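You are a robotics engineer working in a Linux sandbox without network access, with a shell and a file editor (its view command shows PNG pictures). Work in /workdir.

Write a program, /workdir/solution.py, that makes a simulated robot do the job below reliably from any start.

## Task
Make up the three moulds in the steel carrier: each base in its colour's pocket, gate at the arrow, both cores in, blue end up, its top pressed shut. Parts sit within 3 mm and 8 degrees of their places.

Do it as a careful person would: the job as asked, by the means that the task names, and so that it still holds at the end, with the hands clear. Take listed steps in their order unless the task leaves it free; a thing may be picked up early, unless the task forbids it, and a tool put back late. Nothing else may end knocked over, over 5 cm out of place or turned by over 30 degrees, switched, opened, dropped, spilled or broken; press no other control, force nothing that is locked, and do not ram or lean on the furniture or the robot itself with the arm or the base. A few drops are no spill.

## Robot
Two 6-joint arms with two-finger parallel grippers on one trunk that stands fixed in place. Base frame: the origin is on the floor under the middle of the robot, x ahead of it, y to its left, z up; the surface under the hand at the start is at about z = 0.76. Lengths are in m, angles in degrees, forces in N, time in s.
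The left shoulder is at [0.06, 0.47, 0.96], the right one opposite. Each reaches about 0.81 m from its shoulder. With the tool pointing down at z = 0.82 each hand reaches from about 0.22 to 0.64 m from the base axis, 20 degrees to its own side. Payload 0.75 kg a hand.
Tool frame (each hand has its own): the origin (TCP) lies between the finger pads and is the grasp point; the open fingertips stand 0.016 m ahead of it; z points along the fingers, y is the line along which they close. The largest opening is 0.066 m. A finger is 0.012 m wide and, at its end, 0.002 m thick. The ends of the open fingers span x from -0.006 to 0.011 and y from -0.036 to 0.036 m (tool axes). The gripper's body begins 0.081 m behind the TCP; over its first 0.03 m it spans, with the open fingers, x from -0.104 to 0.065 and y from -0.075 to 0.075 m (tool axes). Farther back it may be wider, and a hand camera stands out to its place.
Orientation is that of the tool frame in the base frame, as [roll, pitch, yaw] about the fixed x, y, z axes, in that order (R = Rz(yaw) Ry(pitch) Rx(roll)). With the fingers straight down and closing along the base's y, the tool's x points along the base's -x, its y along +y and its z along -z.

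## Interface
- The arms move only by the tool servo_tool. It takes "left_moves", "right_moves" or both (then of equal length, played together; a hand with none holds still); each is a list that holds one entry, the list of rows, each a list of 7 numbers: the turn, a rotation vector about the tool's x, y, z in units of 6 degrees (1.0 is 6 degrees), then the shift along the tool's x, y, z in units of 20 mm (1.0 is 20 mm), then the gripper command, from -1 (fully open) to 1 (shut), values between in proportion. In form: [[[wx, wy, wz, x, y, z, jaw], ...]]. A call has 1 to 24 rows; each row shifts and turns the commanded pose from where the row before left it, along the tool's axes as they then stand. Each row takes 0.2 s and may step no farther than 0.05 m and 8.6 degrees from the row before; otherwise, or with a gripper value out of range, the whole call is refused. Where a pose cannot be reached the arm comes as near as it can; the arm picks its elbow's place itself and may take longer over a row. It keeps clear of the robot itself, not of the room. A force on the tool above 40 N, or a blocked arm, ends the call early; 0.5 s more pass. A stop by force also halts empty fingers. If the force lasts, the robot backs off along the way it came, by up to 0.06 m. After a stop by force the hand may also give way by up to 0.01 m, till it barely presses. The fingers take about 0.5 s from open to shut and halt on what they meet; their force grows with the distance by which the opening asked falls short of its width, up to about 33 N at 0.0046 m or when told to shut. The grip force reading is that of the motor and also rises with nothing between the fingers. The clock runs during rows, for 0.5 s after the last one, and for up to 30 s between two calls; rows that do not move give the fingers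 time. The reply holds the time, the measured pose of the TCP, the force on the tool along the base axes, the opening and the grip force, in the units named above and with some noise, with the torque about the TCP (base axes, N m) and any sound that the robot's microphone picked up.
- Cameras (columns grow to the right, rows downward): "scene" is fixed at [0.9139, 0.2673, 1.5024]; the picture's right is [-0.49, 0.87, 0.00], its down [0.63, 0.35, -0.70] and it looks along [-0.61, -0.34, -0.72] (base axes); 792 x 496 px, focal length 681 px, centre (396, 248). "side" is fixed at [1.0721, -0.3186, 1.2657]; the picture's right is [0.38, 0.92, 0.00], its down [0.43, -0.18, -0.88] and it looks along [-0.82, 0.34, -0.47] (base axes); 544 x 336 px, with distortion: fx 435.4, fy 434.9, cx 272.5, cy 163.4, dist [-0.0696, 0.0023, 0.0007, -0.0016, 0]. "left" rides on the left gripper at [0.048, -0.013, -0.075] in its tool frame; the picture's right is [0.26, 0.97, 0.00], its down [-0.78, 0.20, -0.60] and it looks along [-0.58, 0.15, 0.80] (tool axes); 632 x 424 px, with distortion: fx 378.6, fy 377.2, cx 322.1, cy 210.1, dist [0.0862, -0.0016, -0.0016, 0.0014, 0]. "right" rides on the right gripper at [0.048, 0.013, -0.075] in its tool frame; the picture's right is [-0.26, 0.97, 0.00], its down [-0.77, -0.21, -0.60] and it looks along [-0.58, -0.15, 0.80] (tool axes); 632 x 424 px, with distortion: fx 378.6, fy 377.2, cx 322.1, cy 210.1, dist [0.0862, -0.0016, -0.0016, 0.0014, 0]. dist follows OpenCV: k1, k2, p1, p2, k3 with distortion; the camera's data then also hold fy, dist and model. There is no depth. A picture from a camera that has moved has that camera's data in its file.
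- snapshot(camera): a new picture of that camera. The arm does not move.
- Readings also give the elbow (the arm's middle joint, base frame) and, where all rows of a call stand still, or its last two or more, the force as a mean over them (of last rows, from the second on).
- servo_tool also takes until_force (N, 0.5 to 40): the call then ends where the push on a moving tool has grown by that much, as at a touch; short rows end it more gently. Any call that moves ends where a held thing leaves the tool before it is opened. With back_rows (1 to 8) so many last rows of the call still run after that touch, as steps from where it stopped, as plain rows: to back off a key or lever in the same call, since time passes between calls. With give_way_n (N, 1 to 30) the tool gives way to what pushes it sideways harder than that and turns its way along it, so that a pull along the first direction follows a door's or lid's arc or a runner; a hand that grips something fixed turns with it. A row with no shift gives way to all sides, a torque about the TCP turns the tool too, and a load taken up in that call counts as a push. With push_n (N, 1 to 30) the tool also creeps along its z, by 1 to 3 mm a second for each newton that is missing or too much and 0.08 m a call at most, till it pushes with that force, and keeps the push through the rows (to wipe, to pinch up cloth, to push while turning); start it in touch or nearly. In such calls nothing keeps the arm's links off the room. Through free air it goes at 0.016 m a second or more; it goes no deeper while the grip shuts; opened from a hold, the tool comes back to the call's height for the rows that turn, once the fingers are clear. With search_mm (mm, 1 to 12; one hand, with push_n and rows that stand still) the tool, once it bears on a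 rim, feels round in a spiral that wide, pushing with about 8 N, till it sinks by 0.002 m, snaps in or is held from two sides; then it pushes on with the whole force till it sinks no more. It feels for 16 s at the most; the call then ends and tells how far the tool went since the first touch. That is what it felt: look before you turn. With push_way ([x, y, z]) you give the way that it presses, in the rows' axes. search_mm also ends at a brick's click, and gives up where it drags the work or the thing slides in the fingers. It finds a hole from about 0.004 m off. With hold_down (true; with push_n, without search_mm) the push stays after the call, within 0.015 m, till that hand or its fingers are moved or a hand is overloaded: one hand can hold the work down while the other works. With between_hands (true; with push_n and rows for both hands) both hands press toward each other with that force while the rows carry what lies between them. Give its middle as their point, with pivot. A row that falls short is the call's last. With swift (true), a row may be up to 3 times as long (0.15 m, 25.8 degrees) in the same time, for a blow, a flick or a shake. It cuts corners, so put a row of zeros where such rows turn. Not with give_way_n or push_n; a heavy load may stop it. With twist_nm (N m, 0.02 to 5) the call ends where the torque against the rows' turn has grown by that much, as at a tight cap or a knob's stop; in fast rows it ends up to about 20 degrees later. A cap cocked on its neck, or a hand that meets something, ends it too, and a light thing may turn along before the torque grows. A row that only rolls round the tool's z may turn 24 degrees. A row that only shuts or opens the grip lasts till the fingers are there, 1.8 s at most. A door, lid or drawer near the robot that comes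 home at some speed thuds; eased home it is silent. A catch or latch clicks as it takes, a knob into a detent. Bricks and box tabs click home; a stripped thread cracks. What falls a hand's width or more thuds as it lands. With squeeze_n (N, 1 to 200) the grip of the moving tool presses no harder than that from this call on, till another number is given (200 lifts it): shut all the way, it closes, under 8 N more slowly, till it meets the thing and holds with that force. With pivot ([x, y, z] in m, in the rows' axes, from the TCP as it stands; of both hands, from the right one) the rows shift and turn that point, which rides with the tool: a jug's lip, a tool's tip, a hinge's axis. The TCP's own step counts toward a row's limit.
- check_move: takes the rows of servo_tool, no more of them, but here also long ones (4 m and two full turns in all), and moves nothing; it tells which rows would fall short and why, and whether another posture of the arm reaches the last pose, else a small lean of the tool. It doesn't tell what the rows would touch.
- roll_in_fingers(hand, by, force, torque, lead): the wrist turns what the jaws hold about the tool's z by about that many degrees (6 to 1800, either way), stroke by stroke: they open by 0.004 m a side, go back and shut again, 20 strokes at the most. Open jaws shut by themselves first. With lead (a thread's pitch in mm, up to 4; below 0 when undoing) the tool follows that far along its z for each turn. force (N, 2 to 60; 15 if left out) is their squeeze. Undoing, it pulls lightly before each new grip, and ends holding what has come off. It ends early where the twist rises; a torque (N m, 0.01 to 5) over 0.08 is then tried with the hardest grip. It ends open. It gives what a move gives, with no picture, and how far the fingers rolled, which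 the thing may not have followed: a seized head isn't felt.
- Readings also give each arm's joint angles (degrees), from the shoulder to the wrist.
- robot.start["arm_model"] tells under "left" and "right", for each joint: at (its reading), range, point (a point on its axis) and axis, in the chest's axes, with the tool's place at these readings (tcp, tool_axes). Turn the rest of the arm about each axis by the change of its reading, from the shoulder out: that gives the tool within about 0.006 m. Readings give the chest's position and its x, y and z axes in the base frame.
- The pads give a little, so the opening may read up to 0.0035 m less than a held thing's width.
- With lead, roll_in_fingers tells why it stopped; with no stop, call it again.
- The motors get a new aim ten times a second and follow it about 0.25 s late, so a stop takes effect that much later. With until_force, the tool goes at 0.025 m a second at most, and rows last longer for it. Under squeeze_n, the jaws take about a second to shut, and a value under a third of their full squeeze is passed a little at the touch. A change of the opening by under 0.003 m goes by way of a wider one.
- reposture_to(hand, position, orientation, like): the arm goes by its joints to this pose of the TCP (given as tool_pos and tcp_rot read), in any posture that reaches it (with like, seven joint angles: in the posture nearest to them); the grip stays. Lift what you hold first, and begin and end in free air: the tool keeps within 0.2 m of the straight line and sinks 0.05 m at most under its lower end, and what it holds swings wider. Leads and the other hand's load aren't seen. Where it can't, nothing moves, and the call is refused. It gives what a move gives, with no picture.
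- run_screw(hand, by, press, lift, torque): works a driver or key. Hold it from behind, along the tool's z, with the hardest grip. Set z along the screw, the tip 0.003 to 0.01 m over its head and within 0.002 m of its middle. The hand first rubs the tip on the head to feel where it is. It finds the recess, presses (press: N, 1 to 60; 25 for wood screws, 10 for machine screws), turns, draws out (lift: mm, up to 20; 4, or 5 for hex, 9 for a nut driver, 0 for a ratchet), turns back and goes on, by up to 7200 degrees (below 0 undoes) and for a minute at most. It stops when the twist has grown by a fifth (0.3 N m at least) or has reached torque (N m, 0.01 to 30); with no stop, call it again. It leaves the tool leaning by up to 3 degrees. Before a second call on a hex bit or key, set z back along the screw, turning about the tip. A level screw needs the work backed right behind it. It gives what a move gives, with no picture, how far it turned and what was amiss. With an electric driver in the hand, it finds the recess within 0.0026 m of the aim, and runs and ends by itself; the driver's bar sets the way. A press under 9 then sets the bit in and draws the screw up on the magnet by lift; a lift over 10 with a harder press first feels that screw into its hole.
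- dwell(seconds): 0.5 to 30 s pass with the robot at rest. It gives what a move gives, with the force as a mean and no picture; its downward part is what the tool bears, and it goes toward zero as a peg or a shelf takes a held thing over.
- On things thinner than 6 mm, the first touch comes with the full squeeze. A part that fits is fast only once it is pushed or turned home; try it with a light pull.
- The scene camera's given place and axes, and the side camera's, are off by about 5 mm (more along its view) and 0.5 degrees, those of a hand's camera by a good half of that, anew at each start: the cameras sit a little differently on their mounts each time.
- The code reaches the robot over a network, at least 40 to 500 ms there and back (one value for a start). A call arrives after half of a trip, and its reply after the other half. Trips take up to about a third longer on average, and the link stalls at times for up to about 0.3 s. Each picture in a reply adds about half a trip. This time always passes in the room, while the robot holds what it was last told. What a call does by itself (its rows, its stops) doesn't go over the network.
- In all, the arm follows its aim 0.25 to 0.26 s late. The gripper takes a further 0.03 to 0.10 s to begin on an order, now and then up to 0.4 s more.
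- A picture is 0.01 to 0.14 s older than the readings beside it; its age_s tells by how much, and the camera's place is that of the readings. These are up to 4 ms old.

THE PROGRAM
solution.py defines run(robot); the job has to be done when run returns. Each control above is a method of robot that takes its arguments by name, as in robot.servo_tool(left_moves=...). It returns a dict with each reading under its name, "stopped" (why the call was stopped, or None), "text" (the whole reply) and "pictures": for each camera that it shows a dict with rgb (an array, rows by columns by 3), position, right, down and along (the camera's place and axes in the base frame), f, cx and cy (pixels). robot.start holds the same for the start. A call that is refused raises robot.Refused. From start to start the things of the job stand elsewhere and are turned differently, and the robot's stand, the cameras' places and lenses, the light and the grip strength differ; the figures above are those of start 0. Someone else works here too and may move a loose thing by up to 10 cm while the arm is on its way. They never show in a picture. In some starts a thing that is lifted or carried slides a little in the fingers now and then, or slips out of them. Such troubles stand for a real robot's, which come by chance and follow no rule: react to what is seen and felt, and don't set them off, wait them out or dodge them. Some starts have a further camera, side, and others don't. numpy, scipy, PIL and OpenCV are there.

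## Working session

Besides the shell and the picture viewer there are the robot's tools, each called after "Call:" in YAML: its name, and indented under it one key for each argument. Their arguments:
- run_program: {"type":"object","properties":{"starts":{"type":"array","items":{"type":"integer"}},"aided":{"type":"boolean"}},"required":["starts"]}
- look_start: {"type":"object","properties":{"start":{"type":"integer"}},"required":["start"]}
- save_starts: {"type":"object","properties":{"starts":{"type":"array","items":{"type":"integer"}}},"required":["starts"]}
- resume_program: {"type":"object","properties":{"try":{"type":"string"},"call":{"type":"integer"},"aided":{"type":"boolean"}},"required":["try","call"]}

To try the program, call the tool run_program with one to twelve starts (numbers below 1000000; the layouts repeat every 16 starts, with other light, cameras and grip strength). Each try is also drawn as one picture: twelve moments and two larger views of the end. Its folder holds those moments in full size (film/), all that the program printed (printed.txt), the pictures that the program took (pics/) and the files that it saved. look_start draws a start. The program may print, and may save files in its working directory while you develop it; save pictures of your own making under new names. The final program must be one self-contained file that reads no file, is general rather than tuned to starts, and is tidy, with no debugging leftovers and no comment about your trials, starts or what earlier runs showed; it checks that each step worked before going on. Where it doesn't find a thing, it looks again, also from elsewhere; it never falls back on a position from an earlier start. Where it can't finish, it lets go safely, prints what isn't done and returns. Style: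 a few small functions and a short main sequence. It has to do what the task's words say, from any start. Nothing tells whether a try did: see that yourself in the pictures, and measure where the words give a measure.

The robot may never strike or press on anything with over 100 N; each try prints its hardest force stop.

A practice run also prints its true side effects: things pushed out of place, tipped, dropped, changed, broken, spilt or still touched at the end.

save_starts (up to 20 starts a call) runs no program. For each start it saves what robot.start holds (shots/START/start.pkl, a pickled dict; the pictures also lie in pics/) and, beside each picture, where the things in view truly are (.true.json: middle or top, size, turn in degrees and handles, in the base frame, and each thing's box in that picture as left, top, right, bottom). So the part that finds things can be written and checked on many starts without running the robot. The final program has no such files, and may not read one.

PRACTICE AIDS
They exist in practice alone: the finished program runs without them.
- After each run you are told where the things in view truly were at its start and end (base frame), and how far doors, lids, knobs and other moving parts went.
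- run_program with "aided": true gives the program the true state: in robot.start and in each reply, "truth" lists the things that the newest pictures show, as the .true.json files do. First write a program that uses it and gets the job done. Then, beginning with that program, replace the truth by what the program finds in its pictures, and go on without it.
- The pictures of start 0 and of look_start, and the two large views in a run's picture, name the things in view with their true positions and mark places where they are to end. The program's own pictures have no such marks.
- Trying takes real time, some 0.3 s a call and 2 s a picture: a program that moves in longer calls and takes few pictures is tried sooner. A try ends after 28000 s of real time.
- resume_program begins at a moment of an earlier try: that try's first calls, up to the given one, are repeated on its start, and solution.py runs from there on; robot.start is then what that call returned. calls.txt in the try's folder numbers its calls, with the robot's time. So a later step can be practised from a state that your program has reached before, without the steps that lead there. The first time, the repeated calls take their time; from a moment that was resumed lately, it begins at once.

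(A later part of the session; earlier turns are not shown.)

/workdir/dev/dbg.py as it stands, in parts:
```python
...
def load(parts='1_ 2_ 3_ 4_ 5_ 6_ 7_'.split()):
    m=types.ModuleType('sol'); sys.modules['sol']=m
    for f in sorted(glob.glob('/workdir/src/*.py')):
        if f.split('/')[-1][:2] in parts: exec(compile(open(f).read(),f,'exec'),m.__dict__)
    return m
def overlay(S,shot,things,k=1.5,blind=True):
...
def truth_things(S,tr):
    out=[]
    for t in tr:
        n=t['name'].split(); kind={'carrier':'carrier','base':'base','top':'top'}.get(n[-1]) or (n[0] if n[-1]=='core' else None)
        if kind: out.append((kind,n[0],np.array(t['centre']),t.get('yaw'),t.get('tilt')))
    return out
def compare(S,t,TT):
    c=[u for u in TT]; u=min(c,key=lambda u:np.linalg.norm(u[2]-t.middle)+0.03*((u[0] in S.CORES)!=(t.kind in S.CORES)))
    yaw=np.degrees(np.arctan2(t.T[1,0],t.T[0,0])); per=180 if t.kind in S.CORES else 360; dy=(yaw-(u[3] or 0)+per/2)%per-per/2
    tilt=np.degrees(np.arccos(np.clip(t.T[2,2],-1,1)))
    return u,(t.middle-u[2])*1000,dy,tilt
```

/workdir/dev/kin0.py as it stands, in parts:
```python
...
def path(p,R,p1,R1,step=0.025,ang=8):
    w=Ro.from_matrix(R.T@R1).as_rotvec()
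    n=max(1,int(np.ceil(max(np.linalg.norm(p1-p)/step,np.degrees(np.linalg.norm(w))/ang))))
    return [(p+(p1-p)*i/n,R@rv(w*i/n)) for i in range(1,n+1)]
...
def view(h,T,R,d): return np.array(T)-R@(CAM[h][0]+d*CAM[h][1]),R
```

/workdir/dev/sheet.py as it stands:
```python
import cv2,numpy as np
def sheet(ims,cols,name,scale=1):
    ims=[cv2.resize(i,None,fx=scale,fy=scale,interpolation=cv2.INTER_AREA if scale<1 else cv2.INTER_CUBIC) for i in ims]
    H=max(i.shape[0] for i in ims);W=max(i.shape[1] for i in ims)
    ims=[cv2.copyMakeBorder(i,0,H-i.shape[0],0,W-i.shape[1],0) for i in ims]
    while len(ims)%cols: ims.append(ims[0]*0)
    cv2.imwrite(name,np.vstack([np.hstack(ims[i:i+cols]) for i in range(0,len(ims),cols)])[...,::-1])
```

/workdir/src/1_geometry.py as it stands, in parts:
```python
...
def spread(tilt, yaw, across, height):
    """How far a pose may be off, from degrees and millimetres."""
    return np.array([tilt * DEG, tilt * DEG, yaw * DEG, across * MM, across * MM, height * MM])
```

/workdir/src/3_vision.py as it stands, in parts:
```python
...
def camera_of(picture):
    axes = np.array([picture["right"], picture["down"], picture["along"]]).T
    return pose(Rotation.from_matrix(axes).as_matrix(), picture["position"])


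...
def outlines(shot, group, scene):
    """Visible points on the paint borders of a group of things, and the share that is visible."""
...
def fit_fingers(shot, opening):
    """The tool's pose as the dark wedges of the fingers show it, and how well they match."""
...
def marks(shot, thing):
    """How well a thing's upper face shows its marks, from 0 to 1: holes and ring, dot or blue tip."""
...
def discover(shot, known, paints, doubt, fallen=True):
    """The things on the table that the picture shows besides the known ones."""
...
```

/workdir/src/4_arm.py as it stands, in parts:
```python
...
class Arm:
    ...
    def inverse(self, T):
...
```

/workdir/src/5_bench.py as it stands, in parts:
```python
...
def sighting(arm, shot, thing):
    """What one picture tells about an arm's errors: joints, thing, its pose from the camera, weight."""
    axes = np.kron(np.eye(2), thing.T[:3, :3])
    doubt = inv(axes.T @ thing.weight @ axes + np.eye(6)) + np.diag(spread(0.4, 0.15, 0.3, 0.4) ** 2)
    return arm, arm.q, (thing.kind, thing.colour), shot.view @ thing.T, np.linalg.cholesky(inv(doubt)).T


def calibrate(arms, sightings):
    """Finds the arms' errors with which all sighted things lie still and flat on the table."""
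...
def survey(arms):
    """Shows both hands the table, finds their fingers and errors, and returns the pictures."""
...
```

View /workdir/v/z.png

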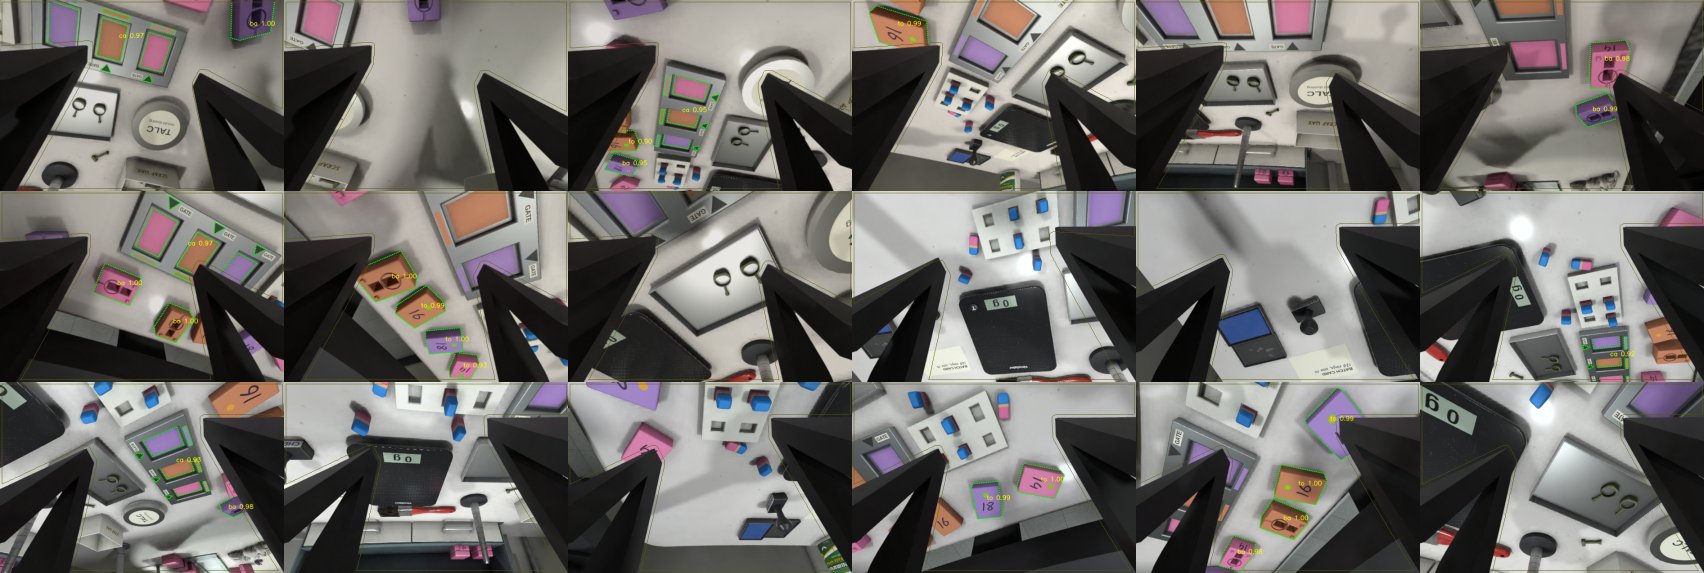

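```bash
cd /workdir; cat > dev/t4.py <<'E'
import sys;sys.path.insert(0,'/workdir/dev')
import dbg,pickle,numpy as np,time,glob,json
from sheet import sheet
S=dbg.load(); np.set_printoptions(precision=1,suppress=True,linewidth=200)
ims=[]
for f in sorted(glob.glob(sys.argv[1]+'/survey.pkl')):
    d=pickle.load(open(f,'rb')); s=int(f.split('start')[1].split('/')[0])%16; tr=[]
    for c in('scene','left','right','side'):
        try: tr+=json.load(open(f'shots/{s}/pics/000_{c}.true.json'))['things']
        except FileNotFoundError: pass
    TT=dbg.truth_things(S,tr)
    class R: start=d['start']
    A={h:S.Arm(R,h) for h in('left','right')}; si=[]; M={h:[] for h in A}
    for h,p in d['pics']:
        a=A[h]; a.q=a.inverse(S.camera_of(p)@S.inv(a.given_mount)); shot=a.shot(p,0.066); tool,sc=S.fit_fingers(shot,0.066)
        if sc>0.8: M[h].append(S.log(S.inv(shot.view@tool)@S.inv(a.given_mount))); a.mount=S.exp(np.median(M[h],0))@a.given_mount
        F=S.discover(shot,[],S.POCKETS,S.spread(4,20,20,20),False); si+=[S.sighting(a,shot,t) for t in F]
        for t in F:
            u,dd,dy,tilt=dbg.compare(S,t,[u for u in TT if u[0]==t.kind and (u[1]==t.colour or t.kind=='carrier')])
            if np.linalg.norm(dd)>50 or abs(dy)>15: print(s,h,t.kind,t.colour,'%.2f %.2f vis %.2f'%(t.score,S.marks(shot,t),S.outlines(shot,[t],[])[3]),dd,round(dy),round(tilt)); ims.append(dbg.overlay(S,shot,[t],1))
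    S.calibrate(list(A.values()),si); t0=time.time(); n=0; E=[]
    for h,p in d['pics']:
        shot=A[h].shot(p,0.066); F=S.discover(shot,[],[*S.POCKETS,'blue'],S.spread(0.5,20,10,1.5))
        for t in F:
            u,dd,dy,tilt=dbg.compare(S,t,TT); n+=1
            if u[0]!=t.kind or np.linalg.norm(dd)>12 or (abs(dy)>15 and not u[4]) or abs(dd[2])>2.5 or abs(tilt-(u[4] or 0))>10: print('  2nd',s,h,t.kind,t.colour,u[0],u[4],'%.2f %.2f vis %.2f dist %.2f'%(t.score,S.marks(shot,t),S.outlines(shot,[t],[])[3],np.linalg.norm(shot.eye-t.middle)),dd,round(dy),round(tilt)); ims.append(dbg.overlay(S,shot,[t],1))
            else: E.append(dd)
    print(s,n,'cpu',time.time()-t0,np.mean(E,0),np.std(E,0))
sheet(ims[:12],4,'v/z.png',0.65)
E
python3 dev/t4.py 'runs/006*'
```

```text
0 left base purple 0.95 0.36 vis 1.00 [ -44.1 -383.6  -12.4] -179 12
  2nd 0 left base brown base 0 0.99 0.79 vis 0.66 dist 0.29 [-1.5  6.4 -2.8] 1 0
  2nd 0 left base purple top 0 0.79 0.39 vis 1.00 dist 0.51 [ 2.4  6.4 -2.7] -179 1
  2nd 0 left narrow blue narrow 0 0.71 0.79 vis 0.58 dist 0.50 [ 2.4  4.6 -0.9] -56 0
  2nd 0 left narrow blue broad 0 0.92 0.91 vis 0.86 dist 0.55 [ 6.4  6.9 -0. ] 7 0
  2nd 0 left narrow blue broad 0 0.90 1.00 vis 0.56 dist 0.42 [-2.3 17.1  5.3] 13 0
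  2nd 0 left top pink top 0 1.00 0.40 vis 0.91 dist 0.51 [ 5.9  3.7 -0.8] 2 180
  2nd 0 left base brown base 0 0.99 0.40 vis 0.70 dist 0.28 [-2.3  6.6 -1.8] -179 180
  2nd 0 left top purple carrier 0 0.82 0.40 vis 0.46 dist 0.28 [ -0.9 -59.4  11.5] -129 89
  2nd 0 left broad blue broad 0 0.91 1.00 vis 0.53 dist 0.32 [ 1.7 11.9  1.1] -1 0
  2nd 0 right top brown top 0 0.68 0.40 vis 0.53 dist 0.27 [ 7.2 -1.  20.6] 91 90
  2nd 0 right base pink base 0 0.69 0.70 vis 1.00 dist 0.52 [-3.1 12.5 -3.7] 1 1
  2nd 0 right narrow blue narrow 0 0.79 1.00 vis 0.66 dist 0.35 [-0.2  2.5  3.8] 5 0
  2nd 0 right broad blue broad 0 0.90 1.00 vis 0.56 dist 0.32 [-3.4  8.9  4.5] -4 0
  2nd 0 right narrow blue narrow 0 0.74 1.00 vis 0.63 dist 0.29 [0.5 5.2 2.8] 4 0
  2nd 0 right broad blue narrow 0 0.81 1.00 vis 0.46 dist 0.28 [ 4.3 10.7 -5.9] 1 1
  2nd 0 right base pink base 0 0.81 0.40 vis 0.46 dist 0.35 [-6.6 18.6 -1.2] 91 180
  2nd 0 right top brown base 0 0.78 0.40 vis 0.45 dist 0.29 [-11.6  20.3 -10. ] 91 178
  2nd 0 right narrow blue narrow 0 0.69 1.00 vis 0.90 dist 0.19 [ 2.9  7.5 -3. ] 0 1
0 85 cpu 19.12101435661316 [ 0.7  7.2 -0.7] [3.1 1.3 0.8]
11 left base purple 0.95 0.40 vis 1.00 [  -4.7 -292.7   50.9] -135 26
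  2nd 11 left base pink base 0 0.75 0.40 vis 0.58 dist 0.31 [ 80.  -19.    8.4] 166 90
  2nd 11 left top purple base 0 0.68 0.40 vis 0.60 dist 0.27 [13.5  9.1 14.1] 179 91
  2nd 11 left top pink top 0 0.89 0.40 vis 0.56 dist 0.60 [-7.7 -1.8  0.4] -179 180
  2nd 11 left top purple top 0 1.00 0.40 vis 0.90 dist 0.52 [-8.  -3.7 -1.2] -1 180
  2nd 11 left top brown carrier 0 0.67 0.40 vis 0.52 dist 0.25 [-16.6   5.4  -2.8] -180 180
  2nd 11 left top brown carrier 0 0.83 0.40 vis 0.63 dist 0.24 [ -8.6  -5.7 -28.1] -1 179
  2nd 11 right broad blue broad 0 0.86 1.00 vis 0.56 dist 0.30 [-4.9 -1.3  3.4] 2 0
  2nd 11 right broad blue broad 0 0.76 1.00 vis 0.74 dist 0.26 [-7.7 -2.1  3.3] 1 0
  2nd 11 right base purple base 0 0.75 0.42 vis 0.58 dist 0.52 [-2.8 14.3 -3. ] -88 1
  2nd 11 right top pink top 0 1.00 0.40 vis 0.60 dist 0.27 [-4.8 -3.5  0.9] 0 180
  2nd 11 right top brown top 0 1.00 0.40 vis 0.54 dist 0.35 [-7.8 -1.6 -1. ] -1 180
  2nd 11 right broad blue broad 0 0.67 1.00 vis 0.72 dist 0.19 [-5.6  0.7  3.4] 0 0
11 67 cpu 20.25065803527832 [-6.3 -1.5 -0.5] [1.3 1.5 0.9]
  2nd 3 left broad blue broad 0 0.67 1.00 vis 0.67 dist 0.35 [ 5.8 -4.  -5. ] -2 1
  2nd 3 left base pink carrier 0 0.84 0.40 vis 0.59 dist 0.29 [-5.9 80.  26. ] 91 91
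  2nd 3 left top pink top 0 1.00 0.40 vis 0.91 dist 0.63 [ 5.1 -1.3 -0.4] -1 180
  2nd 3 right broad blue broad 0 0.70 1.00 vis 0.62 dist 0.30 [ 3.2 -0.8  3.3] -5 0
  2nd 3 right narrow blue narrow 0 0.74 1.00 vis 0.75 dist 0.27 [ 3.9 -2.1  3.2] -3 0
  2nd 3 right broad blue broad 0 0.89 1.00 vis 0.55 dist 0.26 [ 4.4 -2.2  2.7] 0 0
  2nd 3 right base brown base 0 1.00 0.40 vis 0.71 dist 0.29 [ 4.7  0.  -1.1] -180 180
  2nd 3 right broad blue broad 0 0.96 1.00 vis 0.46 dist 0.24 [3.2 0.5 3. ] 0 0
  2nd 3 right top purple top 0 0.99 0.98 vis 1.00 dist 0.30 [ 4.  -0.3 -2.7] -1 0
3 69 cpu 18.951993942260742 [ 4.6 -0.8 -0.4] [0.5 1.  0.9]
  2nd 9 left narrow blue broad 0 0.68 1.00 vis 0.59 dist 0.47 [25.2 -7.1  4.4] -33 0
  2nd 9 left narrow blue broad 0 0.92 1.00 vis 0.60 dist 0.41 [-2.   7.7  4.9] 0 0
  2nd 9 left narrow blue narrow 0 0.77 1.00 vis 0.56 dist 0.35 [-1.5  4.   3.1] 1 0
  2nd 9 left top pink top 0 1.00 0.40 vis 0.91 dist 0.44 [-1.8 -1.8 -0.2] -1 180
  2nd 9 left base purple base 0 0.99 0.78 vis 1.00 dist 0.41 [ 3.5  6.  -2.5] 0 0
  2nd 9 left base pink base 0 0.97 0.40 vis 0.71 dist 0.27 [ 2.1  3.1 -1. ] 179 180
  2nd 9 right broad blue broad 0 0.84 1.00 vis 0.55 dist 0.32 [-1.4 -1.7  3.8] 2 0
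  2nd 9 right narrow blue narrow 0 0.75 1.00 vis 0.66 dist 0.29 [-0.6 -0.   3.7] 0 0
  2nd 9 right narrow blue narrow 0 0.74 1.00 vis 0.62 dist 0.29 [-0.2 -0.1  3.3] 0 0
  2nd 9 right broad blue broad 0 0.82 1.00 vis 0.56 dist 0.38 [-1.6 -5.1  3.5] 3 0
  2nd 9 right narrow blue narrow 0 0.84 1.00 vis 0.58 dist 0.36 [ 0.1 -3.5  3.7] -1 0
  2nd 9 right narrow blue narrow 0 0.84 1.00 vis 0.88 dist 0.36 [ 1.6 -6.7 -9.5] 43 90
  2nd 9 right carrier steel carrier 0 0.74 0.40 vis 0.77 dist 0.43 [ 1.  -2.8  3.1] 0 0
  2nd 9 right base purple top 0 1.00 0.40 vis 0.49 dist 0.23 [-0.6  1.3 -2.2] -1 180
  2nd 9 right narrow blue broad 0 0.87 1.00 vis 0.45 dist 0.31 [-1.3 -0.8  0.3] -3 0
9 73 cpu 16.980902433395386 [ 0.2  0.6 -0.4] [1.3 1.7 1. ]
```

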